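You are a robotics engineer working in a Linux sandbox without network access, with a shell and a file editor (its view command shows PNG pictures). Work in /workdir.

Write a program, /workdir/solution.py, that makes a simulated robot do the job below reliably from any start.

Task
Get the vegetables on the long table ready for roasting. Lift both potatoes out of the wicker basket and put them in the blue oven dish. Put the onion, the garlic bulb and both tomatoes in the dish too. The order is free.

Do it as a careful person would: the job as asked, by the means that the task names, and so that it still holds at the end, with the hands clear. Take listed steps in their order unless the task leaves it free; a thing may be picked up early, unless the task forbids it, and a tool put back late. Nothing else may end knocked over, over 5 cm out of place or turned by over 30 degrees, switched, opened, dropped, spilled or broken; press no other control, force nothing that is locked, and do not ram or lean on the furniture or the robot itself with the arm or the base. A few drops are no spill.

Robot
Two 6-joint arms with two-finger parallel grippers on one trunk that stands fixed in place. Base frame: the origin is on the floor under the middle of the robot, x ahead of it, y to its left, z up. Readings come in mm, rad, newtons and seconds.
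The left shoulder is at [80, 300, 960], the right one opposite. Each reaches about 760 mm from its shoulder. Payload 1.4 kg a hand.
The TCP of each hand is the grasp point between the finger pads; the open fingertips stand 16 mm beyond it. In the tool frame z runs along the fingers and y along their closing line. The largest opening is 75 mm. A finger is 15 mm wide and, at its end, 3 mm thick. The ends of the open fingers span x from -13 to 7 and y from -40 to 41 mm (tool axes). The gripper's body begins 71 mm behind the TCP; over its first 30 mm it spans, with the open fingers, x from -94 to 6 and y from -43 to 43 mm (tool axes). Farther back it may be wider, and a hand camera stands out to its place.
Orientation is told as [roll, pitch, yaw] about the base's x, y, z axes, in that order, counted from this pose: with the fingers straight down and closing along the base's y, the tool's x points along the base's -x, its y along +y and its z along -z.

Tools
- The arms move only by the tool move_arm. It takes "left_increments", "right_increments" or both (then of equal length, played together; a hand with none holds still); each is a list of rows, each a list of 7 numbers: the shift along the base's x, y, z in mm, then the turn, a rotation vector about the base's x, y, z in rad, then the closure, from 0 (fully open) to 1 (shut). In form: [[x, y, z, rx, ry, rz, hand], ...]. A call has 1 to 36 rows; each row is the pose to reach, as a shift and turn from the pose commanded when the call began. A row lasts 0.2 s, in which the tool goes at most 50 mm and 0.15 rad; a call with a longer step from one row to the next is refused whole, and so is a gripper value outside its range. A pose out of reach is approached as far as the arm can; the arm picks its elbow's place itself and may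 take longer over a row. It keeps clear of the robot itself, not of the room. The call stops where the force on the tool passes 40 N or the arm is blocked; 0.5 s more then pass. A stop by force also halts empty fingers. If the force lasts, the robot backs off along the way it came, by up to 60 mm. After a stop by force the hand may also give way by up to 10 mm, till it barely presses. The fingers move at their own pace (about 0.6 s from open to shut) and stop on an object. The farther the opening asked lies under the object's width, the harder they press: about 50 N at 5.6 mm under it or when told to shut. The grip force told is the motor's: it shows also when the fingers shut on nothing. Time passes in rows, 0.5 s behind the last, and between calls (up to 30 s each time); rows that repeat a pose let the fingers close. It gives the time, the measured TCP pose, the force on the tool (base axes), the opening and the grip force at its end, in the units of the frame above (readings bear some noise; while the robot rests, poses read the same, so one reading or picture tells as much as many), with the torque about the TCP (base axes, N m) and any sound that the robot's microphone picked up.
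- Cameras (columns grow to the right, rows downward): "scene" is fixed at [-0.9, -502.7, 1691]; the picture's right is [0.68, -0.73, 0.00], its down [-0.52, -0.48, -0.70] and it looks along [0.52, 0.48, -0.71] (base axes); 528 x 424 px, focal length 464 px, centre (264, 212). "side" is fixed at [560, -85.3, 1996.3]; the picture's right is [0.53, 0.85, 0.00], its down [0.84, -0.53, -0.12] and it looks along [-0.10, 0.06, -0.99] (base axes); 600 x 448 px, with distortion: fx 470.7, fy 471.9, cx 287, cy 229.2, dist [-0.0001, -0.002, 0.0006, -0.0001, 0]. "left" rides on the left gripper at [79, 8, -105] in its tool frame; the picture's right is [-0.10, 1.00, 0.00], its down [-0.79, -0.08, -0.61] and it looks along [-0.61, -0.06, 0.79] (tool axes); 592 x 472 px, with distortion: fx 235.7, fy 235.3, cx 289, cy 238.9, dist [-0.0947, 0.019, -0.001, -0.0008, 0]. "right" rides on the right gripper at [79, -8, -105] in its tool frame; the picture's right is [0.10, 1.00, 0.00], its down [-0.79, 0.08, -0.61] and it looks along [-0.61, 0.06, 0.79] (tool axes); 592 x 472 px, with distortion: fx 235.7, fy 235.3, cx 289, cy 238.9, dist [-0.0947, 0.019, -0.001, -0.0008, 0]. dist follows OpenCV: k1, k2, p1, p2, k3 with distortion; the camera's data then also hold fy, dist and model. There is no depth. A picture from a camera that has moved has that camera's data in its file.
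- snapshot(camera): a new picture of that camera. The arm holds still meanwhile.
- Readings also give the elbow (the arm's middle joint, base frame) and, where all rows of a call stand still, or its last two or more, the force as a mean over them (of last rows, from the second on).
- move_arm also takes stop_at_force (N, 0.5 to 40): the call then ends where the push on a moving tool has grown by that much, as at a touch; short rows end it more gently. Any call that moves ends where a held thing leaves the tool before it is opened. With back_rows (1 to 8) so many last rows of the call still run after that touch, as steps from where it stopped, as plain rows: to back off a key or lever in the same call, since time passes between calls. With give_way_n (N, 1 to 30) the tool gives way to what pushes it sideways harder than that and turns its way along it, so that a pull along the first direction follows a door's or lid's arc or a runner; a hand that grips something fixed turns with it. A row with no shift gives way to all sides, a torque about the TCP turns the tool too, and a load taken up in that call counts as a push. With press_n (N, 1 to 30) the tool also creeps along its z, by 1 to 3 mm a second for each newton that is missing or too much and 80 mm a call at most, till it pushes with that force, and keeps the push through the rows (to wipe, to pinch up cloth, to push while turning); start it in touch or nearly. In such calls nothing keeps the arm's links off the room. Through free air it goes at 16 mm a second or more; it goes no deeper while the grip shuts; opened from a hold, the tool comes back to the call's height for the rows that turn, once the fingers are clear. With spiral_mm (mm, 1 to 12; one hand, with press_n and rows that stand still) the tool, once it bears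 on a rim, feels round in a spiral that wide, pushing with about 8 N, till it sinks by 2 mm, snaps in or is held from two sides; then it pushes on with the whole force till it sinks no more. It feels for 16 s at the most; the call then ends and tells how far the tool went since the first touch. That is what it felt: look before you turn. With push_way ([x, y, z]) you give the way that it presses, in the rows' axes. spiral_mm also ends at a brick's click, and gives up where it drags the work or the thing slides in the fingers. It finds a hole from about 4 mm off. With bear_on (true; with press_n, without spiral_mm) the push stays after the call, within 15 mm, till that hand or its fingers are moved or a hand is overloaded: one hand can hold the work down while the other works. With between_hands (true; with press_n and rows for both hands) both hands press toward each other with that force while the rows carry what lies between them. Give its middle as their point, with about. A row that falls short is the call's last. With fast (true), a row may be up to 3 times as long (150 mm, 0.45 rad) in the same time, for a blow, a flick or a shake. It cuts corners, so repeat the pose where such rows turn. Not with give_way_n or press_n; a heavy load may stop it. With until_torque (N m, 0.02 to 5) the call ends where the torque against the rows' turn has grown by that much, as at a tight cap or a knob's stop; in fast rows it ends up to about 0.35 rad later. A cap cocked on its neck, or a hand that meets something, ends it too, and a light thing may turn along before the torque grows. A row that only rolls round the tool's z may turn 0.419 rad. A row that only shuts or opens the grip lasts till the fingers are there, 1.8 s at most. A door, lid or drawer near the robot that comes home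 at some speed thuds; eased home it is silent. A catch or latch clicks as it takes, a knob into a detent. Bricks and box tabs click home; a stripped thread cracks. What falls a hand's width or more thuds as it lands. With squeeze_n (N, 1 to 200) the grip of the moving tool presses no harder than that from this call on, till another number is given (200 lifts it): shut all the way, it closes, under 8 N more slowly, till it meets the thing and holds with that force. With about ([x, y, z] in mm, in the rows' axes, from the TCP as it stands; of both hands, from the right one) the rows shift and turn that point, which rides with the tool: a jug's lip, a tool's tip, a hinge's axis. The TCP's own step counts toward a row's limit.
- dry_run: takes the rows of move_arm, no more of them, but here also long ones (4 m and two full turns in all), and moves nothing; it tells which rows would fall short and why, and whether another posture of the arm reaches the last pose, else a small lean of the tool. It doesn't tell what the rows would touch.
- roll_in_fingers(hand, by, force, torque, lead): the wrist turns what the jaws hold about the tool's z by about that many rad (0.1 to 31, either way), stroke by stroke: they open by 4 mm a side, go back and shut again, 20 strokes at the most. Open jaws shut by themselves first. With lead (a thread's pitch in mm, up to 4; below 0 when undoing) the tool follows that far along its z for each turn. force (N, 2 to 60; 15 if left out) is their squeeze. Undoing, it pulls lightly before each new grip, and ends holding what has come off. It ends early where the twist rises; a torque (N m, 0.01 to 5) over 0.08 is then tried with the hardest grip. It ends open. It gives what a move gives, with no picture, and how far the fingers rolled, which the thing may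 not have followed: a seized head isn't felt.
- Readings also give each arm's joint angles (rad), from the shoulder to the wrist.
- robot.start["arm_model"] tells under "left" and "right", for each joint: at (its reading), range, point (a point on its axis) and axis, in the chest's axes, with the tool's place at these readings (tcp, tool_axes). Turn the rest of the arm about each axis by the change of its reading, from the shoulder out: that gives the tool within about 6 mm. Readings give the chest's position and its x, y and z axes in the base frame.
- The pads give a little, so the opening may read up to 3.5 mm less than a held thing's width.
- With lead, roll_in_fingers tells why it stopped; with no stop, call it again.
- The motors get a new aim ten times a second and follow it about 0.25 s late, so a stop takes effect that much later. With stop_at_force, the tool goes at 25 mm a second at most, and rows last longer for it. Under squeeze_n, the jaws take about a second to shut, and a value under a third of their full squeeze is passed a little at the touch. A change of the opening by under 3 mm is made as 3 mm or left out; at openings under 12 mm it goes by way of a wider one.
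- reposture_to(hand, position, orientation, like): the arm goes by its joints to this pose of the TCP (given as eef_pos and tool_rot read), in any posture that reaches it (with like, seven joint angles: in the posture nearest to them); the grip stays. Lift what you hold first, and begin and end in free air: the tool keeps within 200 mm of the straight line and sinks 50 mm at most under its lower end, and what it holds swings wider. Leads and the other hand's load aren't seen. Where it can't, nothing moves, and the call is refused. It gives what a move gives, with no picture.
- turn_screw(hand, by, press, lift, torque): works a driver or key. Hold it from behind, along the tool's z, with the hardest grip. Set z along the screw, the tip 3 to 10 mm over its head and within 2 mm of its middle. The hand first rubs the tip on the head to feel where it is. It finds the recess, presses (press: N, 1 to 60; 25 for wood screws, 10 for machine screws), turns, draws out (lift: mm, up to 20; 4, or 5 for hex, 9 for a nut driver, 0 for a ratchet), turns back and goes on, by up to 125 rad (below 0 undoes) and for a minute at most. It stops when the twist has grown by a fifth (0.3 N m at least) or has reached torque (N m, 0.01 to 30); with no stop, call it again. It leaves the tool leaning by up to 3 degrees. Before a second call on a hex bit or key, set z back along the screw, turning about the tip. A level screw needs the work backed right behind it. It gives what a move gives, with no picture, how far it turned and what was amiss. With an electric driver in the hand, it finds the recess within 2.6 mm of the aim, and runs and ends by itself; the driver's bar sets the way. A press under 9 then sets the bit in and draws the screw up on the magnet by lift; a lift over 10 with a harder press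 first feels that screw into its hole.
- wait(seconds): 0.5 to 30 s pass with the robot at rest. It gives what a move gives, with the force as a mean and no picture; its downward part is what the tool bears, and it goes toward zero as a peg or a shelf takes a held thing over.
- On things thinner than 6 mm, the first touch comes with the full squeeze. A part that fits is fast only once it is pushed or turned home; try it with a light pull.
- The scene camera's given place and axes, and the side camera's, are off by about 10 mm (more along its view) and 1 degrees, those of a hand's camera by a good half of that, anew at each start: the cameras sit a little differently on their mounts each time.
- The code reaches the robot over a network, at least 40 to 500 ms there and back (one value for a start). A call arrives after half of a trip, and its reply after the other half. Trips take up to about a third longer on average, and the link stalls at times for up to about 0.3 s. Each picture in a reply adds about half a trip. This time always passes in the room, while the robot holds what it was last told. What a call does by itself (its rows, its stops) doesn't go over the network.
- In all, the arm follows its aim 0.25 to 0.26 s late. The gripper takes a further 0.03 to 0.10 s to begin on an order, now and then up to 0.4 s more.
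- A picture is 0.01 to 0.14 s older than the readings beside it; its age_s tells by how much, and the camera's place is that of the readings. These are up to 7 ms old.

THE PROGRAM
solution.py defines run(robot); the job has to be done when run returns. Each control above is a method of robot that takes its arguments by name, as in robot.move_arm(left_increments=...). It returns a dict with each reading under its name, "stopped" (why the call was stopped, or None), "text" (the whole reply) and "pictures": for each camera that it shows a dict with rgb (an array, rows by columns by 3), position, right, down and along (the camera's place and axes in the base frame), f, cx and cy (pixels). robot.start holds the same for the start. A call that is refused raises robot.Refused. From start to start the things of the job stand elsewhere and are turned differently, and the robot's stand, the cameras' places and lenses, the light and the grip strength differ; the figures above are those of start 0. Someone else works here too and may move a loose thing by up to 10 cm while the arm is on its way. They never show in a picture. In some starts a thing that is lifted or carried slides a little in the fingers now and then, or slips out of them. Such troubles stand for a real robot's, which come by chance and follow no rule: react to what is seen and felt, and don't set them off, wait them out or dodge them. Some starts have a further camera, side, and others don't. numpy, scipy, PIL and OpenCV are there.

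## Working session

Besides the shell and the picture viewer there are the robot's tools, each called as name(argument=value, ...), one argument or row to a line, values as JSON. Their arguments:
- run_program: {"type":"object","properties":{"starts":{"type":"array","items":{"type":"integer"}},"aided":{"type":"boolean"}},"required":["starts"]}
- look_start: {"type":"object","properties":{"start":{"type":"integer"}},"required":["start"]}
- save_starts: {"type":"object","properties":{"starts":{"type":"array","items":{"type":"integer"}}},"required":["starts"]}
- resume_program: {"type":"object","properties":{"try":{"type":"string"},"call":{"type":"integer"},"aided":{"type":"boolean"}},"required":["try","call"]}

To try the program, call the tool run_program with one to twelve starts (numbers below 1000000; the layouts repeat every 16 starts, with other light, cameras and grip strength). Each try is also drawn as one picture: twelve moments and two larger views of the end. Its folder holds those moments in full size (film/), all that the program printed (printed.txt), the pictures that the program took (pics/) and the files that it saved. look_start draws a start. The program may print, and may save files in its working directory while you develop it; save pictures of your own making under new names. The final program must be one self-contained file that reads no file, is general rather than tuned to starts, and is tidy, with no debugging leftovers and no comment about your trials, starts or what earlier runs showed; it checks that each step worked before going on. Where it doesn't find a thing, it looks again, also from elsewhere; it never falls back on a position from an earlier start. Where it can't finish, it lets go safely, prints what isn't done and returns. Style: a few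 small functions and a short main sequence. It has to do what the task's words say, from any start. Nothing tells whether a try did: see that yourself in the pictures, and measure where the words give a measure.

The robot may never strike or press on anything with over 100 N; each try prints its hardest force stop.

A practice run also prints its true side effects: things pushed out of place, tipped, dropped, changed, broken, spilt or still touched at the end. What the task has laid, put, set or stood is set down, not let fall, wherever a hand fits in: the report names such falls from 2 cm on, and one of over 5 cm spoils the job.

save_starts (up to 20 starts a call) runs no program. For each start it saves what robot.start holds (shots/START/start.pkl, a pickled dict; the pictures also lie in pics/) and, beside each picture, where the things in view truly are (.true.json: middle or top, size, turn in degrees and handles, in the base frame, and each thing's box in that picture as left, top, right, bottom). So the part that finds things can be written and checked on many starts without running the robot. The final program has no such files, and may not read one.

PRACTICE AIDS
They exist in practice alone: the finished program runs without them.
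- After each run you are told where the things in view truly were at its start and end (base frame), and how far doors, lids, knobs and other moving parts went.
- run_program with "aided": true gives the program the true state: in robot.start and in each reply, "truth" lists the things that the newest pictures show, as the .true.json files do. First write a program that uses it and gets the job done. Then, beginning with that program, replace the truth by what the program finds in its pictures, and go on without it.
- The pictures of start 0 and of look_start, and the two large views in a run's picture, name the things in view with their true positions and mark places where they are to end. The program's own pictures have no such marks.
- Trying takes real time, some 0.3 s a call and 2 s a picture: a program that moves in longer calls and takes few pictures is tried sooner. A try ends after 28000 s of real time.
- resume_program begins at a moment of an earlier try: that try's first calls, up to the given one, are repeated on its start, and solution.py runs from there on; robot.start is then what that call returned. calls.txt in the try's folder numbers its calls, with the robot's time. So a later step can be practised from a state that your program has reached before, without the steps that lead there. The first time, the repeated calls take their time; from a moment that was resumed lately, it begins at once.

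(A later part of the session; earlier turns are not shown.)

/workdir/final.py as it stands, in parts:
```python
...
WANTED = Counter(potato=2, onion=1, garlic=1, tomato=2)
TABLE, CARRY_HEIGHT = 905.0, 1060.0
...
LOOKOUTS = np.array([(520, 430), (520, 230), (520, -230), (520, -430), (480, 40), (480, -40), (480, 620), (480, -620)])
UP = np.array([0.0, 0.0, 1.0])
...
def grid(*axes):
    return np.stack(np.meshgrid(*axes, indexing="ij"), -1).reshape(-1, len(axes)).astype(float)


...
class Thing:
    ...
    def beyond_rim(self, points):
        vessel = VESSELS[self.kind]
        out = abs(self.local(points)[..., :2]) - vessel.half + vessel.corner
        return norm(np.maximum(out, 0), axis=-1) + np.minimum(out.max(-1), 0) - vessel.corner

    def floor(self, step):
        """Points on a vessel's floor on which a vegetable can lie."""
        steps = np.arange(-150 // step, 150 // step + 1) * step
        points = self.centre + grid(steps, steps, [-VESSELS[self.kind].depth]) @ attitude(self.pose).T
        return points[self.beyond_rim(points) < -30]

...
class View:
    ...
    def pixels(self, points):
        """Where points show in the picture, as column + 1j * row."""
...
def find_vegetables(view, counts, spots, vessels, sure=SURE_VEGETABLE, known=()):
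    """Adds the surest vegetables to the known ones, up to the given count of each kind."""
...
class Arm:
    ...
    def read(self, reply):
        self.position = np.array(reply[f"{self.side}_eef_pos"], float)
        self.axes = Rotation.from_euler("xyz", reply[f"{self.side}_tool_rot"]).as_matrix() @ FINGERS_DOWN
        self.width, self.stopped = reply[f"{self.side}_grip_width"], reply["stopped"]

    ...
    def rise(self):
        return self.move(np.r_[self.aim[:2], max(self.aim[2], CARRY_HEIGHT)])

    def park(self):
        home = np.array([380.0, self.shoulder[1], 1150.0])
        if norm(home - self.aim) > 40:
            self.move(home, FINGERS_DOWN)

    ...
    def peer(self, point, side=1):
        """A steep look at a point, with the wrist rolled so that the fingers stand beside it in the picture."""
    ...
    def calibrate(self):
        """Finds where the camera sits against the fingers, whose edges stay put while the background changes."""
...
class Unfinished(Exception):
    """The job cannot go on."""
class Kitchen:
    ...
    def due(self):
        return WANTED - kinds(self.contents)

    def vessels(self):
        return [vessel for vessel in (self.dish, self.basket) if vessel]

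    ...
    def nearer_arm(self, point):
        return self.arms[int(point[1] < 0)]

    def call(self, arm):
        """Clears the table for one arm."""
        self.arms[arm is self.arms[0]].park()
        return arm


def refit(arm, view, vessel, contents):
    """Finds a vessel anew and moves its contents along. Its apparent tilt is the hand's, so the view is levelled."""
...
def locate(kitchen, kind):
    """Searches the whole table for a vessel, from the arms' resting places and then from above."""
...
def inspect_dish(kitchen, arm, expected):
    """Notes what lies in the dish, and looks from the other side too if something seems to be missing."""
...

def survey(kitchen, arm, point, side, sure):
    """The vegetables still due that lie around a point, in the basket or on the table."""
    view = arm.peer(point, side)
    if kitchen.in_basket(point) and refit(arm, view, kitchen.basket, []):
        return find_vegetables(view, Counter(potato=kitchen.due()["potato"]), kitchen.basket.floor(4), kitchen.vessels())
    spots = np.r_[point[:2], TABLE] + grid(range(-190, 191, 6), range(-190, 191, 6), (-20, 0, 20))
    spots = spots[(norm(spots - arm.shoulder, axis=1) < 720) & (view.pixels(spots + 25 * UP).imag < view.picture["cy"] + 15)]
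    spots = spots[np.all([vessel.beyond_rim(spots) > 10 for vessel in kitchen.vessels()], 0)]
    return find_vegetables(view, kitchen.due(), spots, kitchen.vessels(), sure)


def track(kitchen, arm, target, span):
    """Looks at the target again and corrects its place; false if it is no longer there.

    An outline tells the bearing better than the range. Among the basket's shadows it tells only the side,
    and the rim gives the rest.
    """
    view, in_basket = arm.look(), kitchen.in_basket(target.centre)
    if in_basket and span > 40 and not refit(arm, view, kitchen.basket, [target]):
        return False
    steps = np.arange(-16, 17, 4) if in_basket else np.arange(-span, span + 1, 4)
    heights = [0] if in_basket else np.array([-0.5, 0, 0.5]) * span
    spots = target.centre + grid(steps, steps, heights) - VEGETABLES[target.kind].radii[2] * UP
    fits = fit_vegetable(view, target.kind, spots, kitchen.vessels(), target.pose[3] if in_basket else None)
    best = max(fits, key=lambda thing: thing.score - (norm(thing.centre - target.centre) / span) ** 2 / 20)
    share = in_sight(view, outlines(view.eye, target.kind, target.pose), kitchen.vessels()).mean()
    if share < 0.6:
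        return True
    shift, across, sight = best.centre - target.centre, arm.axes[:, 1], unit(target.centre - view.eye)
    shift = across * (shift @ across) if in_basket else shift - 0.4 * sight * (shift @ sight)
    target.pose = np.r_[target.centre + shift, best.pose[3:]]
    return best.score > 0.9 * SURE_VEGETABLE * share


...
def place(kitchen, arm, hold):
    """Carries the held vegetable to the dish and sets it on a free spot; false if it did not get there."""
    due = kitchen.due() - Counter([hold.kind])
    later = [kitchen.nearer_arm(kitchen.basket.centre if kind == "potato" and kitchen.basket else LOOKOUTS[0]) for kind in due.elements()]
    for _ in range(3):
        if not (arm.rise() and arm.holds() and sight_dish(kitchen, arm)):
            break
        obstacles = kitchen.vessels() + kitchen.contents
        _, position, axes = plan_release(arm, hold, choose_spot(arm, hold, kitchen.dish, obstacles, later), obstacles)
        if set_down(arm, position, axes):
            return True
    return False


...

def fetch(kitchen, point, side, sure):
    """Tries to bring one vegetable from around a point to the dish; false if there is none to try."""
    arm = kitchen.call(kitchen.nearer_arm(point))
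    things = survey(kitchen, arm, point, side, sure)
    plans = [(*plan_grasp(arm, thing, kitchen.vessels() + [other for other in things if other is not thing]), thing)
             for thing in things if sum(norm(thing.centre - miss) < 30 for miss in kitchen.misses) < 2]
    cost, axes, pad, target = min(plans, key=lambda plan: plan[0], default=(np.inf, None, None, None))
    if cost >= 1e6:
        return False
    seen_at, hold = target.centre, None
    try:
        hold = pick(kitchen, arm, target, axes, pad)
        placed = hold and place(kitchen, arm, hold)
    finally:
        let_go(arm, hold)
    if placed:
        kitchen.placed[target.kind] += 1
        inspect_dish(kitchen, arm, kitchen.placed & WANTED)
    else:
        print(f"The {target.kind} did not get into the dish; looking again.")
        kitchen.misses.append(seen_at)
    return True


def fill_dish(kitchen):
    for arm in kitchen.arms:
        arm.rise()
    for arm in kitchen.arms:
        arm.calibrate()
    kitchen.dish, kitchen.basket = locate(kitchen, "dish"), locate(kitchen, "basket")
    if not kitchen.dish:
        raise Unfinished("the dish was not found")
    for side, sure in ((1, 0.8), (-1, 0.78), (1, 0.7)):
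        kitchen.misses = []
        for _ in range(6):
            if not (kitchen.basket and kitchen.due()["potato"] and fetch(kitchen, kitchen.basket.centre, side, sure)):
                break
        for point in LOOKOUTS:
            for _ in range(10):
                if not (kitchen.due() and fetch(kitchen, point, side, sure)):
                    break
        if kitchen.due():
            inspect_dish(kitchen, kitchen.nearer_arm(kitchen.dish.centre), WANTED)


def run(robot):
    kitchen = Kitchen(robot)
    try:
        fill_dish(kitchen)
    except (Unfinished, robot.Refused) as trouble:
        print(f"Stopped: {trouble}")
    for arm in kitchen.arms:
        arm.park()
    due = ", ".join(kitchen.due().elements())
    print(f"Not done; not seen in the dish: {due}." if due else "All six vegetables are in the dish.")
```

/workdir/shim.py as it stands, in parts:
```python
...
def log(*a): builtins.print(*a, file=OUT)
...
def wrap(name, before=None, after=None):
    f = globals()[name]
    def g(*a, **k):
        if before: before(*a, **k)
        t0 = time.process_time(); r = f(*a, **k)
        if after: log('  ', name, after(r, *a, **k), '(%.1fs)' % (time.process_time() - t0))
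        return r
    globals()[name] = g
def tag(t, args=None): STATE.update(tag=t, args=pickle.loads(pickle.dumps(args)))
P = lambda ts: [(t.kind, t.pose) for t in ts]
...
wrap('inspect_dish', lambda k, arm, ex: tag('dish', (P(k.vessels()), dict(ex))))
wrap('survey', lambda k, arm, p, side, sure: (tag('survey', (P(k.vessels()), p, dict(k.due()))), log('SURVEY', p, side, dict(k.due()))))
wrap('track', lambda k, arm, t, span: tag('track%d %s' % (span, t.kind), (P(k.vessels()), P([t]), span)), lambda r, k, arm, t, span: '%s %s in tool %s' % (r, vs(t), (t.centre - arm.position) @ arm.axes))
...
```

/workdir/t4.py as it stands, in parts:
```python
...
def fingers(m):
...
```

```bash
cd /workdir && python - <<'E'
s=open('final.py').read()
def rep(a,b):
    global s
    assert s.count(a)==1,(s.count(a),a)
    s=s.replace(a,b)
def between(a,b,new):
    global s
    i=s.index(a);j=s.index(b,i);s=s[:i]+new+s[j:]
between('def survey','def track','''def survey_basket(kitchen, arm, side):
    view, basket = kitchen.call(arm).peer(kitchen.basket.centre, side), kitchen.basket
    if not refit(arm, view, basket, []):
        return []
    return find_vegetables(view, Counter(potato=kitchen.due()["potato"]), basket.floor(4), [basket])


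def survey_table(kitchen, arm, point, side, sure):
    """The vegetables still due that lie around a point, in the half of the picture that is clear of the fingers."""
    view = kitchen.call(arm).peer(point, side)
    spots = np.r_[point, TABLE] + grid(range(-190, 191, 6), range(-190, 191, 6), (-20, 0, 20))
    spots = spots[(norm(spots - arm.shoulder, axis=1) < 720) & (view.pixels(spots + 25 * UP).imag < view.picture["cy"] + 15)]
    spots = spots[np.all([vessel.beyond_rim(spots) > 10 for vessel in kitchen.vessels()], 0)]
    return find_vegetables(view, kitchen.due(), spots, kitchen.vessels(), sure)


''')
rep('''    later = [kitchen.nearer_arm(kitchen.basket.centre if kind == "potato" and kitchen.basket else LOOKOUTS[0]) for kind in due.elements()]
''','''    later = [arm if (kind == "potato") == (hold.kind == "potato") else kitchen.other(arm) for kind in due.elements()]
''')
rep('''    def call(self, arm):
        """Clears the table for one arm."""
        self.arms[arm is self.arms[0]].park()
''','''    def other(self, arm):
        return self.arms[arm is self.arms[0]]

    def call(self, arm):
        """Clears the table for one arm."""
        self.other(arm).park()
''')
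between('def fetch','    plans = [(*plan','''def fetch(kitchen, arm, things):
    """Tries to bring the handiest of the things to the dish; false if there is none to try."""
''')
between('def fill_dish','def run(','''def empty_basket(kitchen, side):
    arm = kitchen.nearer_arm(kitchen.basket.centre)
    for _ in range(6):
        if not (kitchen.due()["potato"] and fetch(kitchen, arm, survey_basket(kitchen, arm, side))):
            break


def clear_table(kitchen, side, sure):
    for point in LOOKOUTS:
        arm = kitchen.nearer_arm(point)
        for _ in range(10):
            if not (kitchen.due() and fetch(kitchen, arm, survey_table(kitchen, arm, point, side, sure))):
                break


def fill_dish(kitchen):
    for arm in kitchen.arms:
        arm.rise()
    for arm in kitchen.arms:
        arm.calibrate()
    kitchen.dish, kitchen.basket = locate(kitchen, "dish"), locate(kitchen, "basket")
    if not kitchen.dish:
        raise Unfinished("the dish was not found")
    for side, sure in ((1, 0.8), (-1, 0.78), (1, 0.7)):
        kitchen.misses = []
        if kitchen.basket:
            empty_basket(kitchen, side)
        clear_table(kitchen, side, sure)
        if kitchen.due():
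            inspect_dish(kitchen, kitchen.nearer_arm(kitchen.dish.centre), WANTED)


''')
open('final.py','w').write(s)
t=open('shim.py').read()
i=t.index("wrap('survey'");j=t.index('\n',i)
t=t[:i]+"""wrap('survey_table', lambda k, arm, p, side, sure: (tag('survey', (P(k.vessels()), p, dict(k.due()))), log('SURVEY', p, side, dict(k.due()))))
wrap('survey_basket', lambda k, arm, side: (tag('basket', (P(k.vessels()), dict(k.due()))), log('BASKET', side, dict(k.due()))))"""+t[j:]
open('shim.py','w').write(t)
E
cat final.py shim.py > solution.py; python -c "import solution"; python -m pyflakes final.py 2>/dev/null
```

```text
(no output)
```

run_program(
  starts=[5,7,11,13,14,15,16,17,18,19,20,22],
  aided=true,
)

```text
start 5: the program ran to its end; ended at 541 s after 287 calls; force stops 0; side effects: none; picture: runs/012_start5/film.png
truly, at the start (base frame, mm): potato middle [608.0, -249.0, 933.0], turned 176.0 degrees; oven dish middle [590.0, 20.0, 935.0], turned -90.0 degrees; potato middle [611.0, -312.0, 934.0], turned 177.0 degrees; onion middle [650.0, 270.0, 932.0], turned 180.0 degrees; garlic bulb middle [530.0, 270.0, 925.0], turned 180.0 degrees; tomato middle [564.0, 384.0, 928.0], turned 123.0 degrees; tomato middle [519.0, 478.0, 928.0], turned 99.0 degrees; fruit basket middle [610.0, -280.0, 948.0], turned 180.0 degrees
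truly, at the end (base frame, mm): potato middle [534.0, -41.0, 933.0], turned -153.0 degrees; oven dish middle [590.0, 20.0, 935.0], turned -90.0 degrees; potato middle [607.0, -50.0, 931.0], turned -146.0 degrees; onion middle [538.0, 67.0, 938.0], turned -153.0 degrees; garlic bulb middle [582.0, 6.0, 931.0], turned -131.0 degrees; tomato middle [599.0, 105.0, 934.0], turned 55.0 degrees; tomato middle [631.0, 28.0, 936.0], turned 41.0 degrees; fruit basket middle [613.0, -279.0, 948.0], turned 177.0 degrees
The potato did not get into the dish; looking again.
The potato did not get into the dish; looking again.
All six vegetables are in the dish.

start 7: the program ran to its end; ended at 546 s after 270 calls; force stops 0; side effects: none; picture: runs/012_start7/film.png
truly, at the start (base frame, mm): potato middle [558.0, -349.0, 933.0], turned 176.0 degrees; oven dish middle [540.0, -80.0, 935.0], turned -90.0 degrees; potato middle [561.0, -412.0, 934.0], turned 177.0 degrees; onion middle [600.0, 170.0, 932.0], turned 180.0 degrees; garlic bulb middle [480.0, 170.0, 925.0], turned 180.0 degrees; tomato middle [600.0, 280.0, 928.0], turned -180.0 degrees; tomato middle [493.0, 331.0, 928.0], turned -63.0 degrees; fruit basket middle [560.0, -380.0, 948.0], turned 180.0 degrees
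truly, at the end (base frame, mm): potato middle [581.0, -60.0, 933.0], turned -148.0 degrees; oven dish middle [540.0, -80.0, 935.0], turned -90.0 degrees; potato middle [579.0, -141.0, 933.0], turned -159.0 degrees; onion middle [554.0, 0.0, 938.0], turned 136.0 degrees; garlic bulb middle [486.0, 0.0, 931.0], turned -164.0 degrees; tomato middle [510.0, -75.0, 934.0], turned 158.0 degrees; tomato middle [510.0, -150.0, 933.0], turned -98.0 degrees; fruit basket middle [561.0, -386.0, 948.0], turned 178.0 degrees; kiwi middle [787.0, -169.0, 1025.0], turned -43.0 degrees; apple middle [772.0, -117.0, 1007.0], turned -73.0 degrees
The potato did not get into the dish; looking again.
All six vegetables are in the dish.

start 11: the program ran to its end; ended at 490 s after 236 calls; force stops 0; side effects: none; picture: runs/012_start11/film.png
truly, at the start (base frame, mm): potato middle [608.0, -349.0, 933.0], turned 176.0 degrees; oven dish middle [590.0, -80.0, 935.0], turned -90.0 degrees; potato middle [611.0, -412.0, 934.0], turned 177.0 degrees; onion middle [650.0, 170.0, 932.0], turned 180.0 degrees; garlic bulb middle [530.0, 170.0, 925.0], turned 180.0 degrees; tomato middle [547.0, 298.0, 928.0], turned -102.0 degrees; tomato middle [473.0, 387.0, 928.0], turned 96.0 degrees; fruit basket middle [610.0, -380.0, 948.0], turned 180.0 degrees
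truly, at the end (base frame, mm): potato middle [602.0, -158.0, 933.0], turned -170.0 degrees; oven dish middle [590.0, -80.0, 935.0], turned -90.0 degrees; potato middle [635.0, -62.0, 933.0], turned -143.0 degrees; onion middle [611.0, 2.0, 938.0], turned 130.0 degrees; garlic bulb middle [553.0, -11.0, 931.0], turned 176.0 degrees; tomato middle [573.0, -108.0, 934.0], turned -133.0 degrees; tomato middle [541.0, -161.0, 937.0], turned 62.0 degrees; fruit basket middle [611.0, -382.0, 948.0], turned 180.0 degrees
All six vegetables are in the dish.

start 13: the program ran to its end; ended at 472 s after 217 calls; force stops 0; side effects: none; picture: runs/012_start13/film.png
truly, at the start (base frame, mm): potato middle [558.0, -299.0, 933.0], turned 176.0 degrees; oven dish middle [540.0, -30.0, 935.0], turned -90.0 degrees; potato middle [561.0, -362.0, 934.0], turned 177.0 degrees; onion middle [600.0, 220.0, 932.0], turned 180.0 degrees; garlic bulb middle [480.0, 220.0, 925.0], turned 180.0 degrees; tomato middle [533.0, 358.0, 928.0], turned 103.0 degrees; tomato middle [416.0, 446.0, 928.0], turned 104.0 degrees; fruit basket middle [560.0, -330.0, 948.0], turned 180.0 degrees
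truly, at the end (base frame, mm): potato middle [602.0, -5.0, 933.0], turned -148.0 degrees; oven dish middle [540.0, -30.0, 935.0], turned -90.0 degrees; potato middle [565.0, -77.0, 933.0], turned -151.0 degrees; onion middle [495.0, -46.0, 939.0], turned 172.0 degrees; garlic bulb middle [487.0, 40.0, 931.0], turned 149.0 degrees; tomato middle [556.0, 36.0, 934.0], turned 58.0 degrees; tomato middle [477.0, -108.0, 936.0], turned 64.0 degrees; fruit basket middle [560.0, -333.0, 948.0], turned 179.0 degrees
All six vegetables are in the dish.

start 14: the program ran to its end; ended at 425 s after 219 calls; force stops 0; side effects: none; picture: runs/012_start14/film.png
truly, at the start (base frame, mm): potato middle [558.0, -349.0, 933.0], turned 176.0 degrees; oven dish middle [540.0, -80.0, 935.0], turned -90.0 degrees; potato middle [561.0, -412.0, 934.0], turned 177.0 degrees; onion middle [600.0, 170.0, 932.0], turned 180.0 degrees; garlic bulb middle [480.0, 170.0, 925.0], turned 180.0 degrees; tomato middle [504.0, 369.0, 928.0], turned -136.0 degrees; tomato middle [487.0, 242.0, 928.0], turned 70.0 degrees; fruit basket middle [560.0, -380.0, 948.0], turned 180.0 degrees
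truly, at the end (base frame, mm): potato middle [566.0, -77.0, 933.0], turned -168.0 degrees; oven dish middle [540.0, -80.0, 935.0], turned -90.0 degrees; potato middle [570.0, -154.0, 933.0], turned -152.0 degrees; onion middle [584.0, 7.0, 938.0], turned 125.0 degrees; garlic bulb middle [507.0, -4.0, 931.0], turned 160.0 degrees; tomato middle [518.0, -148.0, 935.0], turned -151.0 degrees; tomato middle [505.0, -73.0, 936.0], turned 52.0 degrees; fruit basket middle [561.0, -383.0, 948.0], turned 180.0 degrees; kiwi middle [787.0, -169.0, 1025.0], turned -43.0 degrees
All six vegetables are in the dish.

start 15: the program ran to its end; ended at 588 s after 268 calls; force stops 0; side effects: potato was dropped, not set down; potato was let fall 15 cm into its place; picture: runs/012_start15/film.png
truly, at the start (base frame, mm): potato middle [558.0, -299.0, 933.0], turned 176.0 degrees; oven dish middle [540.0, -30.0, 935.0], turned -90.0 degrees; potato middle [561.0, -362.0, 934.0], turned 177.0 degrees; onion middle [600.0, 220.0, 932.0], turned 180.0 degrees; garlic bulb middle [480.0, 220.0, 925.0], turned 180.0 degrees; tomato middle [540.0, 313.0, 928.0], turned -1.0 degrees; tomato middle [487.0, 447.0, 928.0], turned -145.0 degrees; fruit basket middle [560.0, -330.0, 948.0], turned 180.0 degrees
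truly, at the end (base frame, mm): potato middle [527.0, -44.0, 933.0], turned 26.0 degrees; oven dish middle [540.0, -30.0, 935.0], turned -90.0 degrees; potato middle [603.0, -42.0, 933.0], turned -153.0 degrees; onion middle [533.0, 59.0, 938.0], turned 143.0 degrees; garlic bulb middle [475.0, 29.0, 931.0], turned -177.0 degrees; tomato middle [580.0, 9.0, 935.0], turned -26.0 degrees; tomato middle [587.0, -102.0, 934.0], turned 127.0 degrees; fruit basket middle [561.0, -329.0, 948.0], turned 180.0 degrees
The potato did not get into the dish; looking again.
All six vegetables are in the dish.

start 16: the program ran to its end; ended at 456 s after 225 calls; force stops 0; side effects: none; picture: runs/012_start16/film.png
truly, at the start (base frame, mm): potato middle [608.0, -349.0, 933.0], turned 176.0 degrees; oven dish middle [590.0, -80.0, 935.0], turned -90.0 degrees; potato middle [611.0, -412.0, 934.0], turned 177.0 degrees; onion middle [650.0, 170.0, 932.0], turned 180.0 degrees; garlic bulb middle [530.0, 170.0, 925.0], turned 180.0 degrees; tomato middle [600.0, 396.0, 928.0], turned -2.0 degrees; tomato middle [505.0, 245.0, 928.0], turned -56.0 degrees; fruit basket middle [610.0, -380.0, 948.0], turned 180.0 degrees
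truly, at the end (base frame, mm): potato middle [641.0, -51.0, 933.0], turned -133.0 degrees; oven dish middle [590.0, -80.0, 935.0], turned -90.0 degrees; potato middle [590.0, -152.0, 933.0], turned -168.0 degrees; onion middle [610.0, -5.0, 939.0], turned 126.0 degrees; garlic bulb middle [562.0, -23.0, 931.0], turned -132.0 degrees; tomato middle [585.0, -68.0, 934.0], turned -13.0 degrees; tomato middle [539.0, -122.0, 934.0], turned -72.0 degrees; fruit basket middle [609.0, -382.0, 948.0], turned -180.0 degrees
All six vegetables are in the dish.

start 17: the program ran to its end; ended at 503 s after 247 calls; force stops 0; side effects: none; picture: runs/012_start17/film.png
truly, at the start (base frame, mm): potato middle [508.0, -299.0, 933.0], turned 176.0 degrees; oven dish middle [490.0, -30.0, 935.0], turned -90.0 degrees; potato middle [511.0, -362.0, 934.0], turned 177.0 degrees; onion middle [550.0, 220.0, 932.0], turned 180.0 degrees; garlic bulb middle [430.0, 220.0, 925.0], turned 180.0 degrees; tomato middle [448.0, 416.0, 928.0], turned -173.0 degrees; tomato middle [485.0, 318.0, 928.0], turned 124.0 degrees; fruit basket middle [510.0, -330.0, 948.0], turned 180.0 degrees
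truly, at the end (base frame, mm): potato middle [548.0, -75.0, 933.0], turned -168.0 degrees; oven dish middle [490.0, -30.0, 935.0], turned -90.0 degrees; potato middle [502.0, -15.0, 933.0], turned -138.0 degrees; onion middle [449.0, -41.0, 938.0], turned 174.0 degrees; garlic bulb middle [447.0, 45.0, 931.0], turned 146.0 degrees; tomato middle [515.0, 58.0, 934.0], turned 91.0 degrees; tomato middle [469.0, -104.0, 934.0], turned 83.0 degrees; fruit basket middle [511.0, -334.0, 948.0], turned 179.0 degrees; kiwi middle [737.0, -119.0, 1025.0], turned -43.0 degrees; apple middle [722.0, -67.0, 1007.0], turned -73.0 degrees
The potato did not get into the dish; looking again.
The potato did not get into the dish; looking again.
All six vegetables are in the dish.

start 18: the program ran to its end; ended at 470 s after 243 calls; force stops 0; side effects: none; picture: runs/012_start18/film.png
truly, at the start (base frame, mm): potato middle [558.0, -299.0, 933.0], turned 176.0 degrees; oven dish middle [540.0, -30.0, 935.0], turned -90.0 degrees; potato middle [561.0, -362.0, 934.0], turned 177.0 degrees; onion middle [600.0, 220.0, 932.0], turned 180.0 degrees; garlic bulb middle [480.0, 220.0, 925.0], turned 180.0 degrees; tomato middle [523.0, 434.0, 928.0], turned 25.0 degrees; tomato middle [414.0, 202.0, 928.0], turned 90.0 degrees; fruit basket middle [560.0, -330.0, 948.0], turned 180.0 degrees
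truly, at the end (base frame, mm): potato middle [602.0, -21.0, 936.0], turned -153.0 degrees; oven dish middle [540.0, -30.0, 935.0], turned -90.0 degrees; potato middle [586.0, -109.0, 933.0], turned -154.0 degrees; onion middle [497.0, -41.0, 938.0], turned 161.0 degrees; garlic bulb middle [499.0, 46.0, 931.0], turned -151.0 degrees; tomato middle [529.0, -98.0, 934.0], turned -17.0 degrees; tomato middle [582.0, 71.0, 934.0], turned 47.0 degrees; fruit basket middle [560.0, -334.0, 948.0], turned 180.0 degrees
All six vegetables are in the dish.

start 19: the program ran to its end; ended at 482 s after 255 calls; force stops 0; side effects: none; picture: runs/012_start19/film.png
truly, at the start (base frame, mm): potato middle [508.0, -299.0, 933.0], turned 176.0 degrees; oven dish middle [490.0, -30.0, 935.0], turned -90.0 degrees; potato middle [511.0, -362.0, 934.0], turned 177.0 degrees; onion middle [550.0, 220.0, 932.0], turned 180.0 degrees; garlic bulb middle [430.0, 220.0, 925.0], turned 180.0 degrees; tomato middle [499.0, 416.0, 928.0], turned -129.0 degrees; tomato middle [430.0, 299.0, 928.0], turned 158.0 degrees; fruit basket middle [510.0, -330.0, 948.0], turned 180.0 degrees
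truly, at the end (base frame, mm): potato middle [544.0, -33.0, 933.0], turned -165.0 degrees; oven dish middle [490.0, -30.0, 935.0], turned -90.0 degrees; potato middle [531.0, -100.0, 933.0], turned -160.0 degrees; onion middle [476.0, -53.0, 938.0], turned 148.0 degrees; garlic bulb middle [441.0, 3.0, 931.0], turned 143.0 degrees; tomato middle [531.0, 35.0, 934.0], turned -171.0 degrees; tomato middle [466.0, -115.0, 934.0], turned 128.0 degrees; fruit basket middle [511.0, -332.0, 948.0], turned 178.0 degrees; kiwi middle [737.0, -119.0, 1025.0], turned -43.0 degrees; apple middle [722.0, -67.0, 1007.0], turned -73.0 degrees
The potato did not get into the dish; looking again.
All six vegetables are in the dish.

start 20: the program ran to its end; ended at 425 s after 211 calls; force stops 0; side effects: none; picture: runs/012_start20/film.png
truly, at the start (base frame, mm): potato middle [508.0, -249.0, 933.0], turned 176.0 degrees; oven dish middle [490.0, 20.0, 935.0], turned -90.0 degrees; potato middle [511.0, -312.0, 934.0], turned 177.0 degrees; onion middle [504.0, 306.0, 932.0], turned -177.0 degrees; garlic bulb middle [430.0, 270.0, 925.0], turned 180.0 degrees; tomato middle [494.0, 471.0, 928.0], turned 48.0 degrees; tomato middle [398.0, 500.0, 928.0], turned -64.0 degrees; fruit basket middle [510.0, -280.0, 948.0], turned 180.0 degrees
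truly, at the end (base frame, mm): potato middle [521.0, -29.0, 933.0], turned -173.0 degrees; oven dish middle [490.0, 20.0, 935.0], turned -90.0 degrees; potato middle [506.0, 37.0, 933.0], turned -132.0 degrees; onion middle [451.0, -55.0, 938.0], turned 146.0 degrees; garlic bulb middle [454.0, 94.0, 931.0], turned 156.0 degrees; tomato middle [443.0, 25.0, 934.0], turned -9.0 degrees; tomato middle [526.0, 114.0, 934.0], turned -157.0 degrees; fruit basket middle [510.0, -283.0, 948.0], turned 179.0 degrees; kiwi middle [737.0, -69.0, 1025.0], turned -43.0 degrees; artichoke middle [737.0, 40.0, 1087.0], turned -112.0 degrees
All six vegetables are in the dish.

start 22: the program ran to its end; ended at 477 s after 224 calls; force stops 0; side effects: none; picture: runs/012_start22/film.png
truly, at the start (base frame, mm): potato middle [608.0, -349.0, 933.0], turned 176.0 degrees; oven dish middle [590.0, -80.0, 935.0], turned -90.0 degrees; potato middle [611.0, -412.0, 934.0], turned 177.0 degrees; onion middle [650.0, 170.0, 932.0], turned 180.0 degrees; garlic bulb middle [530.0, 170.0, 925.0], turned 180.0 degrees; tomato middle [606.0, 347.0, 928.0], turned 88.0 degrees; tomato middle [497.0, 398.0, 928.0], turned -95.0 degrees; fruit basket middle [610.0, -380.0, 948.0], turned 180.0 degrees
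truly, at the end (base frame, mm): potato middle [644.0, -73.0, 933.0], turned -143.0 degrees; oven dish middle [590.0, -80.0, 935.0], turned -90.0 degrees; potato middle [592.0, -177.0, 933.0], turned -143.0 degrees; onion middle [611.0, -12.0, 938.0], turned 141.0 degrees; garlic bulb middle [557.0, -28.0, 931.0], turned -180.0 degrees; tomato middle [576.0, -85.0, 934.0], turned 60.0 degrees; tomato middle [530.0, -146.0, 933.0], turned -132.0 degrees; fruit basket middle [610.0, -380.0, 948.0], turned -179.0 degrees
All six vegetables are in the dish.
```

```bash
cd /workdir; grep -n '!!\|PRINT The' runs/012*/log.txt | cut -c10-260; grep -h DOWN runs/012*/log.txt | sort | cut -c1-120
```

```text
start15/log.txt:103:     glide right [ 560.6  -96.2 1050. ] err [-86.6  -5.   33.5] rot [-6.3  3.9  9.7] F [3.7, 1.6, 3.0] w 10.2 t 157.6 !! stopped in row 5 (right hand): the held thing left the tool; the commanded pose is now the measured one 
start15/log.txt:108:PRINT The potato did not get into the dish; looking again.
start17/log.txt:41:     glide right [ 500.  -301.3 1060. ] err [ -0.7  -0.1 -70.6] rot [-0.1 10.7 -0. ] F [-5.4, 1.6, -2.2] w 4.4 t 77.8 !! stopped in row 4 (right hand): the held thing left the tool; the commanded pose is now the measured one 
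start17/log.txt:45:PRINT The potato did not get into the dish; looking again.
start17/log.txt:71:     glide right [ 510.4 -368.3 1060. ] err [  0.8   2.  -82.5] rot [ 2.2 11.9 -0.1] F [3.0, 0.6, 2.1] w 17.2 t 110.9 !! stopped in row 4 (right hand): the held thing left the tool; the commanded pose is now the measured one 
start17/log.txt:75:PRINT The potato did not get into the dish; looking again.
start19/log.txt:41:     grip 0 14.1 7.0 !! stopped in row 2 (right hand): the held thing left the tool; the commanded pose is now the measured one
start19/log.txt:45:PRINT The potato did not get into the dish; looking again.
start19/log.txt:81:     grip 48.4 48.6 0.2 !! True
start19/log.txt:151:     grip 53.3 53.6 0.0 !! True
start5/log.txt:38:     grip 0 0.0 10.6 !! stopped in row 2 (right hand): the held thing left the tool; the commanded pose is now the measured one
start5/log.txt:42:PRINT The potato did not get into the dish; looking again.
start5/log.txt:114:     glide right [ 601.5 -253.8 1060. ] err [ -2.6  -2.  -90.1] rot [-1.5 12.3 -0.3] F [-3.5, -0.2, 0.1] w 0.0 t 162.4 !! stopped in row 2 (right hand): the held thing left the tool; the commanded pose is now the measured one 
start5/log.txt:118:PRINT The potato did not get into the dish; looking again.
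start7/log.txt:40:     grip 0 17.5 7.0 !! stopped in row 2 (right hand): the held thing left the tool; the commanded pose is now the measured one
start7/log.txt:44:PRINT The potato did not get into the dish; looking again.
   DOWN garlic true z above rest 10 vs planned in dish [-5.8 -9. ] in tool [ 1.1 -1.  -1.9]
   DOWN garlic true z above rest 14 vs planned in dish [-1.1  5.4] in tool [-5.  16.6 15.7]
   DOWN garlic true z above rest 5 vs planned in dish [-3.8 -0.1] in tool [-3.7  0.4  1.2]
   DOWN garlic true z above rest 6 vs planned in dish [-3.7  5.1] in tool [-7.5 -4.8  2.1]
   DOWN garlic true z above rest 6 vs planned in dish [-6.5 -0.5] in tool [ 0.2 -6.6 -3.2]
   DOWN garlic true z above rest 7 vs planned in dish [-14.6  -6.1] in tool [-3.4 -4.4 -2.7]
   DOWN garlic true z above rest 7 vs planned in dish [7.6 5.7] in tool [-3.8  2.1  7.5]
   DOWN garlic true z above rest 8 vs planned in dish [3.  0.3] in tool [ 3.5  1.9 -0.6]
   DOWN garlic true z above rest 9 vs planned in dish [-3.9 -5.1] in tool [-2.1  5.9  5.5]
   DOWN garlic true z above rest 9 vs planned in dish [-6.4  5.1] in tool [-2.4  0.3 -1.3]
   DOWN garlic true z above rest 9 vs planned in dish [12.  -4.7] in tool [-19.6 -10.2  -1.4]
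   DOWN garlic true z above rest 9 vs planned in dish [6.5 0.4] in tool [-5.   1.6 12.4]
   DOWN onion true z above rest 1 vs planned in dish [ 0.2 -2. ] in tool [-18.3  -4.5   3.7]
   DOWN onion true z above rest 1 vs planned in dish [ 1.7 10.4] in tool [-3.6  4.3  4.7]
   DOWN onion true z above rest 1 vs planned in dish [-1.   4.5] in tool [13.9  6.4  9.2]
   DOWN onion true z above rest 1 vs planned in dish [-1.1 10.5] in tool [-11.2  -1.6   0.2]
   DOWN onion true z above rest 1 vs planned in dish [-13.   -4.7] in tool [-6.3 -3.2 -5.6]
   DOWN onion true z above rest 1 vs planned in dish [1.5 5.5] in tool [-3.   5.2  7.8]
   DOWN onion true z above rest 2 vs planned in dish [-0.4 -2.1] in tool [-7.8 -1.4  6.2]
   DOWN onion true z above rest 2 vs planned in dish [-0.9  0.2] in tool [ -7.8  -9.6 -14.9]
   DOWN onion true z above rest 2 vs planned in dish [-3.1 -7.3] in tool [-6.9 -2.4 -0.6]
   DOWN onion true z above rest 2 vs planned in dish [-3.5 -8.6] in tool [ 9.8 -1.8  9.8]
   DOWN onion true z above rest 2 vs planned in dish [-6.1  0.1] in tool [-3.7 -0.4  3.2]
   DOWN onion true z above rest 2 vs planned in dish [0.4 8.5] in tool [-6.9  5.4 -0.9]
   DOWN potato true z above rest 2 vs planned in dish [ 5.2 -2.6] in tool [-0.3 -2.8 11.5]
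   DOWN potato true z above rest 2 vs planned in dish [ 7.8 15.3] in tool [-7.2  1.9 13.8]
   DOWN potato true z above rest 2 vs planned in dish [-12.7   6.6] in tool [13.2 -8.3 11.3]
   DOWN potato true z above rest 2 vs planned in dish [-13.9  15.2] in tool [24.8  2.4 20.4]
   DOWN potato true z above rest 2 vs planned in dish [-15.8  -0.2] in tool [10.1  0.2  1.9]
   DOWN potato true z above rest 2 vs planned in dish [-16.   -1.2] in tool [ 6.2  2.7 -1.2]
   DOWN potato true z above rest 2 vs planned in dish [-20.    1.5] in tool [11.7  4.9 -0.4]
   DOWN potato true z above rest 2 vs planned in dish [-3.6  1.6] in tool [ 8.  -4.8  3.7]
   DOWN potato true z above rest 2 vs planned in dish [-3.8  2. ] in tool [-4.8  4.   8. ]
   DOWN potato true z above rest 2 vs planned in dish [-6.5  4.6] in tool [ 7.3 -1.3  8.2]
   DOWN potato true z above rest 2 vs planned in dish [-9.2 -5.6] in tool [ 2.6 -0.1  0.3]
   DOWN potato true z above rest 4 vs planned in dish [-14.6   0.1] in tool [13.2 -0.5  7.3]
   DOWN potato true z above rest 4 vs planned in dish [-15.8   4.8] in tool [17.5  0.7  9.3]
   DOWN potato true z above rest 4 vs planned in dish [-18.5  -3.9] in tool [15.9 -0.4  4.6]
   DOWN potato true z above rest 4 vs planned in dish [-23.6  -4.7] in tool [11.2  4.8 -2.2]
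   DOWN potato true z above rest 4 vs planned in dish [-9.5  1.9] in tool [11.7 -1.8 10.8]
   DOWN potato true z above rest 4 vs planned in dish [1.9 2.7] in tool [ 0.7 -5.4 21.2]
   DOWN potato true z above rest 4 vs planned in dish [4.  4.4] in tool [-1.1  2.1 21.7]
   DOWN potato true z above rest 6 vs planned in dish [ 1.3 -7.9] in tool [ 2.4 -0.4 17.9]
   DOWN potato true z above rest 6 vs planned in dish [-0.9 10.6] in tool [-9.5  3.9 10.5]
   DOWN potato true z above rest 6 vs planned in dish [-19.7 -19.7] in tool [23.5 -2.8 -0.3]
   DOWN potato true z above rest 6 vs planned in dish [-3.1 -0.7] in tool [-1.9  1.   6.7]
   DOWN potato true z above rest 6 vs planned in dish [-3.4  3.8] in tool [-7.4  8.  11. ]
   DOWN tomato true z above rest 11 vs planned in dish [-9.7  5.4] in tool [ -6.2  -7.4 -13.1]
   DOWN tomato true z above rest 2 vs planned in dish [-3.   6.5] in tool [-4.3  2.4  0.2]
   DOWN tomato true z above rest 3 vs planned in dish [-3.   9.3] in tool [17.5 18.1  4.3]
   DOWN tomato true z above rest 3 vs planned in dish [-8.1  8.1] in tool [ 1.7  0.6 -4.9]
   DOWN tomato true z above rest 4 vs planned in dish [ 0.8 10.2] in tool [10.2 20.8  7.7]
   DOWN tomato true z above rest 4 vs planned in dish [-10.5  -6.2] in tool [-4.6 -2.7  1.3]
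   DOWN tomato true z above rest 4 vs planned in dish [-2.9  2. ] in tool [ 2.6 -1.4 -0.3]
   DOWN tomato true z above rest 4 vs planned in dish [-7.  -0.7] in tool [ 4.5  1.  -7.9]
   DOWN tomato true z above rest 4 vs planned in dish [-7.6 10.4] in tool [-10.8  -7.1  -5.8]
   DOWN tomato true z above rest 4 vs planned in dish [-8.3 11.3] in tool [-4.4 -4.  -6.4]
   DOWN tomato true z above rest 4 vs planned in dish [-8.4  7.1] in tool [-6.7 -2.9 -5.2]
   DOWN tomato true z above rest 4 vs planned in dish [-9.6 -6.2] in tool [-6.2 -4.7 -3.4]
   DOWN tomato true z above rest 5 vs planned in dish [ 0.4 -4.8] in tool [4.8 8.4 8.8]
   DOWN tomato true z above rest 5 vs planned in dish [ 1.5 14.3] in tool [-3.3  3.1 -0.4]
   DOWN tomato true z above rest 5 vs planned in dish [-10.    8.9] in tool [ 0.5  3.9 -4.2]
   DOWN tomato true z above rest 5 vs planned in dish [-13.8   4.6] in tool [ -4.2  -6.  -10.5]
   DOWN tomato true z above rest 5 vs planned in dish [-21.6  13.2] in tool [-12.1 -11.9 -11.8]
   DOWN tomato true z above rest 5 vs planned in dish [-3.8  7.1] in tool [ 6.3  4.7 -3.3]
   DOWN tomato true z above rest 5 vs planned in dish [-8.5  8.5] in tool [ 0.1  4.9 -2.9]
   DOWN tomato true z above rest 5 vs planned in dish [0.2 0.2] in tool [-0.9  0.9 -2. ]
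   DOWN tomato true z above rest 6 vs planned in dish [-11.2   3.9] in tool [ 6.  13.4  4.3]
   DOWN tomato true z above rest 6 vs planned in dish [-12.7   0.9] in tool [ 3.3  0.1 -8.6]
   DOWN tomato true z above rest 7 vs planned in dish [-22.6  11.6] in tool [ 3.4  2.5 -5.4]
   DOWN tomato true z above rest 9 vs planned in dish [-4.6 15.1] in tool [ 0.9 -0.2 -4.8]
```

```bash
cd /workdir && for s in 5 7 11 13 14 15 16 17 18 19 20 22; do echo == $s; awk '/^BASKET/{b=1} /^SURVEY/{b=0} b' runs/012_start$s/log.txt | grep 'find_vessel basket\|PICK\|track\| pick \|grip 0\|DOWN\|PRINT' | sed 's/ s0.00//; s/(.*s)$//; s/\[ *[0-9. ]*-[0-9. ]*\] s/s/' | cut -c1-110; done | head -170
```

```text
== 5
   find_vessel basket s0.98 err [-1.5  6.5 24.9] angles [-0.  -3.4 -6. ] 
PICK potato s1.18 err [-13.3  12.6  15.3] lean 26
    look #9 track48 potato waited 1.3
   find_vessel basket s0.91 err [ 6.8 -0.6 29. ] angles [-0.  -1.  -1.8] 
   track True potato s1.18 err [ 3.5 -0.5 26.1] in tool [ 76.9   5.6 178.3] 
    look #10 track28 potato waited 1.3
   track True potato s1.18 err [ 3.8 -1.9 26. ] in tool [40.9 -8.1 59.7] 
     grip 0 0.0 10.6 !! stopped in row 2 (right hand): the held thing left the tool; the commanded pose is now
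   pick None 
PRINT The potato did not get into the dish; looking again.
   find_vessel basket s0.98 err [-2.   5.3 27.8] angles [-0.  -1.5 -5. ] 
PICK potato s0.93 err [-2.6  9.4 19.5] lean 27
    look #12 track48 potato waited 1.3
   find_vessel basket s0.91 err [ 5.5  1.5 29.1] angles [ 0.1 -0.8 -1.2] 
   track True potato s0.93 err [11.2  5.3 26. ] in tool [ 75.8 -16.8 186.1] 
    look #13 track28 potato waited 1.4
   track True potato s0.93 err [12.5 -3.  27.1] in tool [40.   0.1 63.3] 
    look #14 track28 potato waited 1.3
   track True potato s0.93 err [13.2 -7.5 27.8] in tool [40.1  5.2 55.2] 
     grip 0 41.0 24.9 
   pick [-0.8  0.   6.4] 
   DOWN potato true z above rest 2 vs planned in dish [-13.9  15.2] in tool [24.8  2.4 20.4]
   find_vessel basket s1.05 err [-0.8  4.9 24.5] angles [-0.  -3.4 -6.2] 
PICK potato s1.19 err [-13.8  12.4  14. ] lean 28
    look #20 track48 potato waited 1.3
   find_vessel basket s0.91 err [ 0.9 -1.1 27.4] angles [-0.  -1.5 -4.5] 
   track True potato s1.19 err [-9.3  1.9 20.6] in tool [ 77.7  12.6 179.9] 
    look #21 track28 potato waited 2.6
   track True potato s1.19 err [-8.7 -1.1 20.2] in tool [ 36.8 -11.4  61.1] 
     grip 0 29.1 21.3 
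   pick [-2.3 -0.   8.9] 
PRINT The potato did not get into the dish; looking again.
   find_vessel basket s1.06 err [-3.4  5.1 28.1] angles [ 0.  -1.1 -5.6] 
PICK potato s1.01 err [-9.4  6.8 18.1] lean 32
    look #23 track48 potato waited 1.3
   find_vessel basket s1.07 err [ 7.6  1.7 23.4] angles [-0.  -0.4 -2.4] 
   track True potato s1.01 err [ 7.9  7.1 19.6] in tool [ 55.9   2.9 200.1] 
    look #24 track28 potato waited 2.6
   track True potato s1.01 err [ 6.5  3.  18.9] in tool [ 39.  -16.3  52.7] 
     grip 0 43.7 22.8 
   pick [-1.9 -0.   1.5] 
   DOWN potato true z above rest 2 vs planned in dish [-12.7   6.6] in tool [13.2 -8.3 11.3]
== 7
   find_vessel basket s1.13 err [-9.5 -6.3  6.5] angles [-0.  -4.9 -0.4] 
PICK potato s1.24 err [-10.2   1.4   5.4] lean 15
    look #9 track48 potato waited 1.5
   find_vessel basket s0.88 err [ -4.7 -14.3  15.4] angles [ 0.  -6.4 -0.2] 
   track True potato s1.24 err [-5.4 -0.3 14.1] in tool [ 79.1  43.4 178.4] 
    look #10 track28 potato waited 1.4
   track True potato s1.24 err [-4.2 -8.4 13.8] in tool [28.  -9.5 71.2] 
     grip 0 17.5 7.0 !! stopped in row 2 (right hand): the held thing left the tool; the commanded pose is now
   pick None 
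PRINT The potato did not get into the dish; looking again.
   find_vessel basket s1.07 err [-8.7 -4.1  8.1] angles [-0.  -5.1 -0.1] 
PICK potato s1.19 err [-8.8  2.5  6.7] lean 24
    look #12 track48 potato waited 1.4
   find_vessel basket s0.95 err [  4.5 -20.1   8.9] angles [-0.  -4.6 -0.5] 
   track True potato s1.19 err [ 3.3 -6.4  6.6] in tool [ 68.    5.7 198.9] 
    look #13 track28 potato waited 1.4
   track True potato s1.19 err [ 3.3 -7.3  6.5] in tool [26.4 -9.8 65.5] 
     grip 0 47.6 24.8 
   pick [-2.8 -0.   2.6] 
   DOWN potato true z above rest 2 vs planned in dish [-6.5  4.6] in tool [ 7.3 -1.3  8.2]
   find_vessel basket s1.10 err [-8.8 -5.2  7.5] angles [ 0.1 -4.8 -0.1] 
PICK potato s0.93 err [-3.9  3.2  4.6] lean 19
    look #19 track48 potato waited 2.9
   find_vessel basket s1.03 err [  2.2 -16.5  16.2] angles [-0.  -4.1 -0.6] 
   track True potato s0.93 err [ 6.9 -4.3  9.4] in tool [ 58.6 -10.5 187.8] 
    look #20 track28 potato waited 1.4
   track True potato s0.93 err [  6.  -13.2  11.4] in tool [25.6  1.8 60.6] 
    look #21 track28 potato waited 2.8
   track True potato s0.93 err [  6.  -12.7  11.3] in tool [26.3 17.3 62.4] 
     grip 0 45.1 23.9 
   pick [-3.8 -0.   5.3] 
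   DOWN potato true z above rest 4 vs planned in dish [-9.5  1.9] in tool [11.7 -1.8 10.8]
== 11
   find_vessel basket s1.08 err [-9.   5.3  2.7] angles [-0.  -0.8 -0.3] 
PICK potato s0.93 err [-3.4  8.8  1.6] lean 27
    look #9 track48 potato waited 2.9
   find_vessel basket s0.90 err [-8.2  2.1  7.3] angles [ 0.1 -0.7  1.3] 
   track True potato s0.93 err [ 2.3 -4.5 10.4] in tool [ 63.3  -5.6 179.1] 
    look #10 track28 potato waited 1.4
   track True potato s0.93 err [ 1.9 -2.   9.8] in tool [30.2 19.2 54.5] 
     grip 0 43.2 23.3 
   pick [-3.4  0.   4.1] 
   DOWN potato true z above rest 6 vs planned in dish [-3.1 -0.7] in tool [-1.9  1.   6.7]
   find_vessel basket s1.09 err [-9.1  5.   2.8] angles [ 0.  -0.5 -0.6] 
PICK potato s1.13 err [-9.7  4.7  0.5] lean 29
    look #16 track48 potato waited 1.5
   find_vessel basket s0.89 err [-7.9  2.6  7.5] angles [ 0.1 -0.3  1.4] 
   track True potato s1.13 err [-4.5  2.6  7.8] in tool [ 77.   30.2 174.7] 
    look #17 track28 potato waited 1.4
   track True potato s1.13 err [-3.7 -0.2  7.4] in tool [ 39.  -10.9  58.9] 
     grip 0 46.3 24.6 
   pick [-2.6 -0.   4.6] 
   DOWN potato true z above rest 2 vs planned in dish [-3.8  2. ] in tool [-4.8  4.   8. ]
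== 13
   find_vessel basket s1.10 err [-8.9 14.3 -1.4] angles [ 0.  -1.3  0.2] 
PICK potato s1.13 err [-8.3 15.7 -1.6] lean 15
    look #9 track48 potato waited 1.6
   find_vessel basket s0.83 err [-11.1   2.6   2. ] angles [ 0.1 -1.2  3.8] 
   track True potato s1.13 err [-2.   1.9  3.6] in tool [ 74.3   5.5 180.5] 
    look #10 track28 potato waited 1.5
   track True potato s1.13 err [-1.9  0.4  3.4] in tool [ 24.6 -10.1  71. ] 
     grip 0 46.2 21.5 
   pick [-3.2 -0.  10.5] 
   DOWN potato true z above rest 6 vs planned in dish [-3.4  3.8] in tool [-7.4  8.  11. ]
   find_vessel basket s1.14 err [-8.5 13.9 -1.2] angles [-0.  -1.5  0.2] 
PICK potato s0.80 err [ 3.2 20.4 -2. ] lean 19
    look #16 track48 potato waited 3.0
   find_vessel basket s0.88 err [-4.6 -6.8 -3.6] angles [-0.   0.2  4. ] 
   track True potato s0.80 err [16.4 -2.1 -1.9] in tool [ 56.8 -20.3 206.3] 
    look #17 track28 potato waited 1.5
   track True potato s0.80 err [16.4 -1.7 -2. ] in tool [25.1 16.  69. ] 
     grip 0 43.6 21.2 
   pick [-1.5  0.  10.1] 
   DOWN potato true z above rest 4 vs planned in dish [-23.6  -4.7] in tool [11.2  4.8 -2.2]
== 14
   find_vessel basket s1.10 err [-8.6  9.7 -4.9] angles [-0.  -2.7 -0.6] 
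PICK potato s1.21 err [-9.8 15.1 -6.1] lean 15
    look #9 track48 potato waited 1.3
   find_vessel basket s0.87 err [ 5.2 -3.4 -5.4] angles [0.  1.4 4.7] 
   track True potato s1.21 err [16.7 -4.7 -0.5] in tool [ 58.9   1.4 193.6] 
    look #10 track28 potato waited 1.3
   track True potato s1.21 err [16.7  3.   0.4] in tool [28.3  1.6 69.5] 
    look #11 track28 potato waited 1.2
   track True potato s1.21 err [16.7  2.2  0.3] in tool [ 24.9 -10.9  60.6] 
     grip 0 48.1 24.1 
   pick [-2.7 -0.   7.8] 
   DOWN potato true z above rest 2 vs planned in dish [-20.    1.5] in tool [11.7  4.9 -0.4]
   find_vessel basket s1.10 err [-6.5 10.3  0.5] angles [-0.  -1.2  2.1] 
PICK potato s0.92 err [ 1.  11.8  1.5] lean 19
    look #17 track48 potato waited 2.5
   find_vessel basket s0.86 err [-1.4 -7.  -2.6] angles [-0.   0.1  3.8] 
   track True potato s0.92 err [10.6 -2.6 -3.3] in tool [ 73.8  10.8 203.4] 
    look #18 track28 potato waited 1.3
   track True potato s0.92 err [10.2 -0.  -4.2] in tool [21.6 23.  69.4] 
     grip 0 42.9 23.4 
   pick [-1.5  0.   7.7] 
   DOWN potato true z above rest 2 vs planned in dish [-16.   -1.2] in tool [ 6.2  2.7 -1.2]
== 15
   find_vessel basket s1.09 err [-4.4 -0.2  7.1] angles [-0.  -1.5 -0.5] 
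PICK potato s0.89 err [-2.4  4.9  5.6] lean 17
    look #9 track48 potato waited 2.7
   find_vessel basket s0.86 err [14.1 -7.9  1.6] angles [0.  4.9 3.3] 
   track True potato s0.89 err [ 25.1 -14.    5.5] in tool [ 56.3 -33.6 202.8] 
    look #10 track28 potato waited 1.3
   track True potato s0.89 err [24.4 -3.6  4.4] in tool [30.2 19.8 61.6] 
    look #11 track28 potato waited 1.3
   track True potato s0.89 err [23.8  4.4  3.6] in tool [26.6 13.4 59.8] 
     grip 0 42.8 20.1 
   pick [-1.6 -0.   8.7] 
   DOWN potato true z above rest 6 vs planned in dish [-19.7 -19.7] in tool [23.5 -2.8 -0.3]
   find_vessel basket s1.06 err [-3.3 -0.4  7.3] angles [ 0.  -1.1 -1.4] 
PICK potato s1.19 err [-5.5  0.4  5.2] lean 17
    look #17 track48 potato waited 1.3
   find_vessel basket s0.87 err [-7.   2.1 10.9] angles [-0.1  0.7  1.5] 
   track True potato s1.19 err [-2.3 -2.3 10.9] in tool [ 81.3  21.2 182.4] 
    look #18 track28 potato waited 1.4
   track True potato s1.19 err [-2.5  0.6 11.3] in tool [23.6 -5.4 62.7] 
     grip 0 44.9 22.0 
   pick [-3.  -0.   6.2] 
PRINT The potato did not get into the dish; looking again.
   find_vessel basket s1.07 err [-5.  -0.7  7.2] angles [-0.  -1.3 -0.5] 
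== 16
   find_vessel basket s1.04 err [-5.7  6.9  4.5] angles [ 0.  -1.3 -0.3] 
PICK potato s1.19 err [-5.2  8.2  2.7] lean 26
    look #9 track48 potato waited 2.6
   find_vessel basket s0.90 err [-7.6  5.6  7.3] angles [-0.   0.1  1.9] 
```

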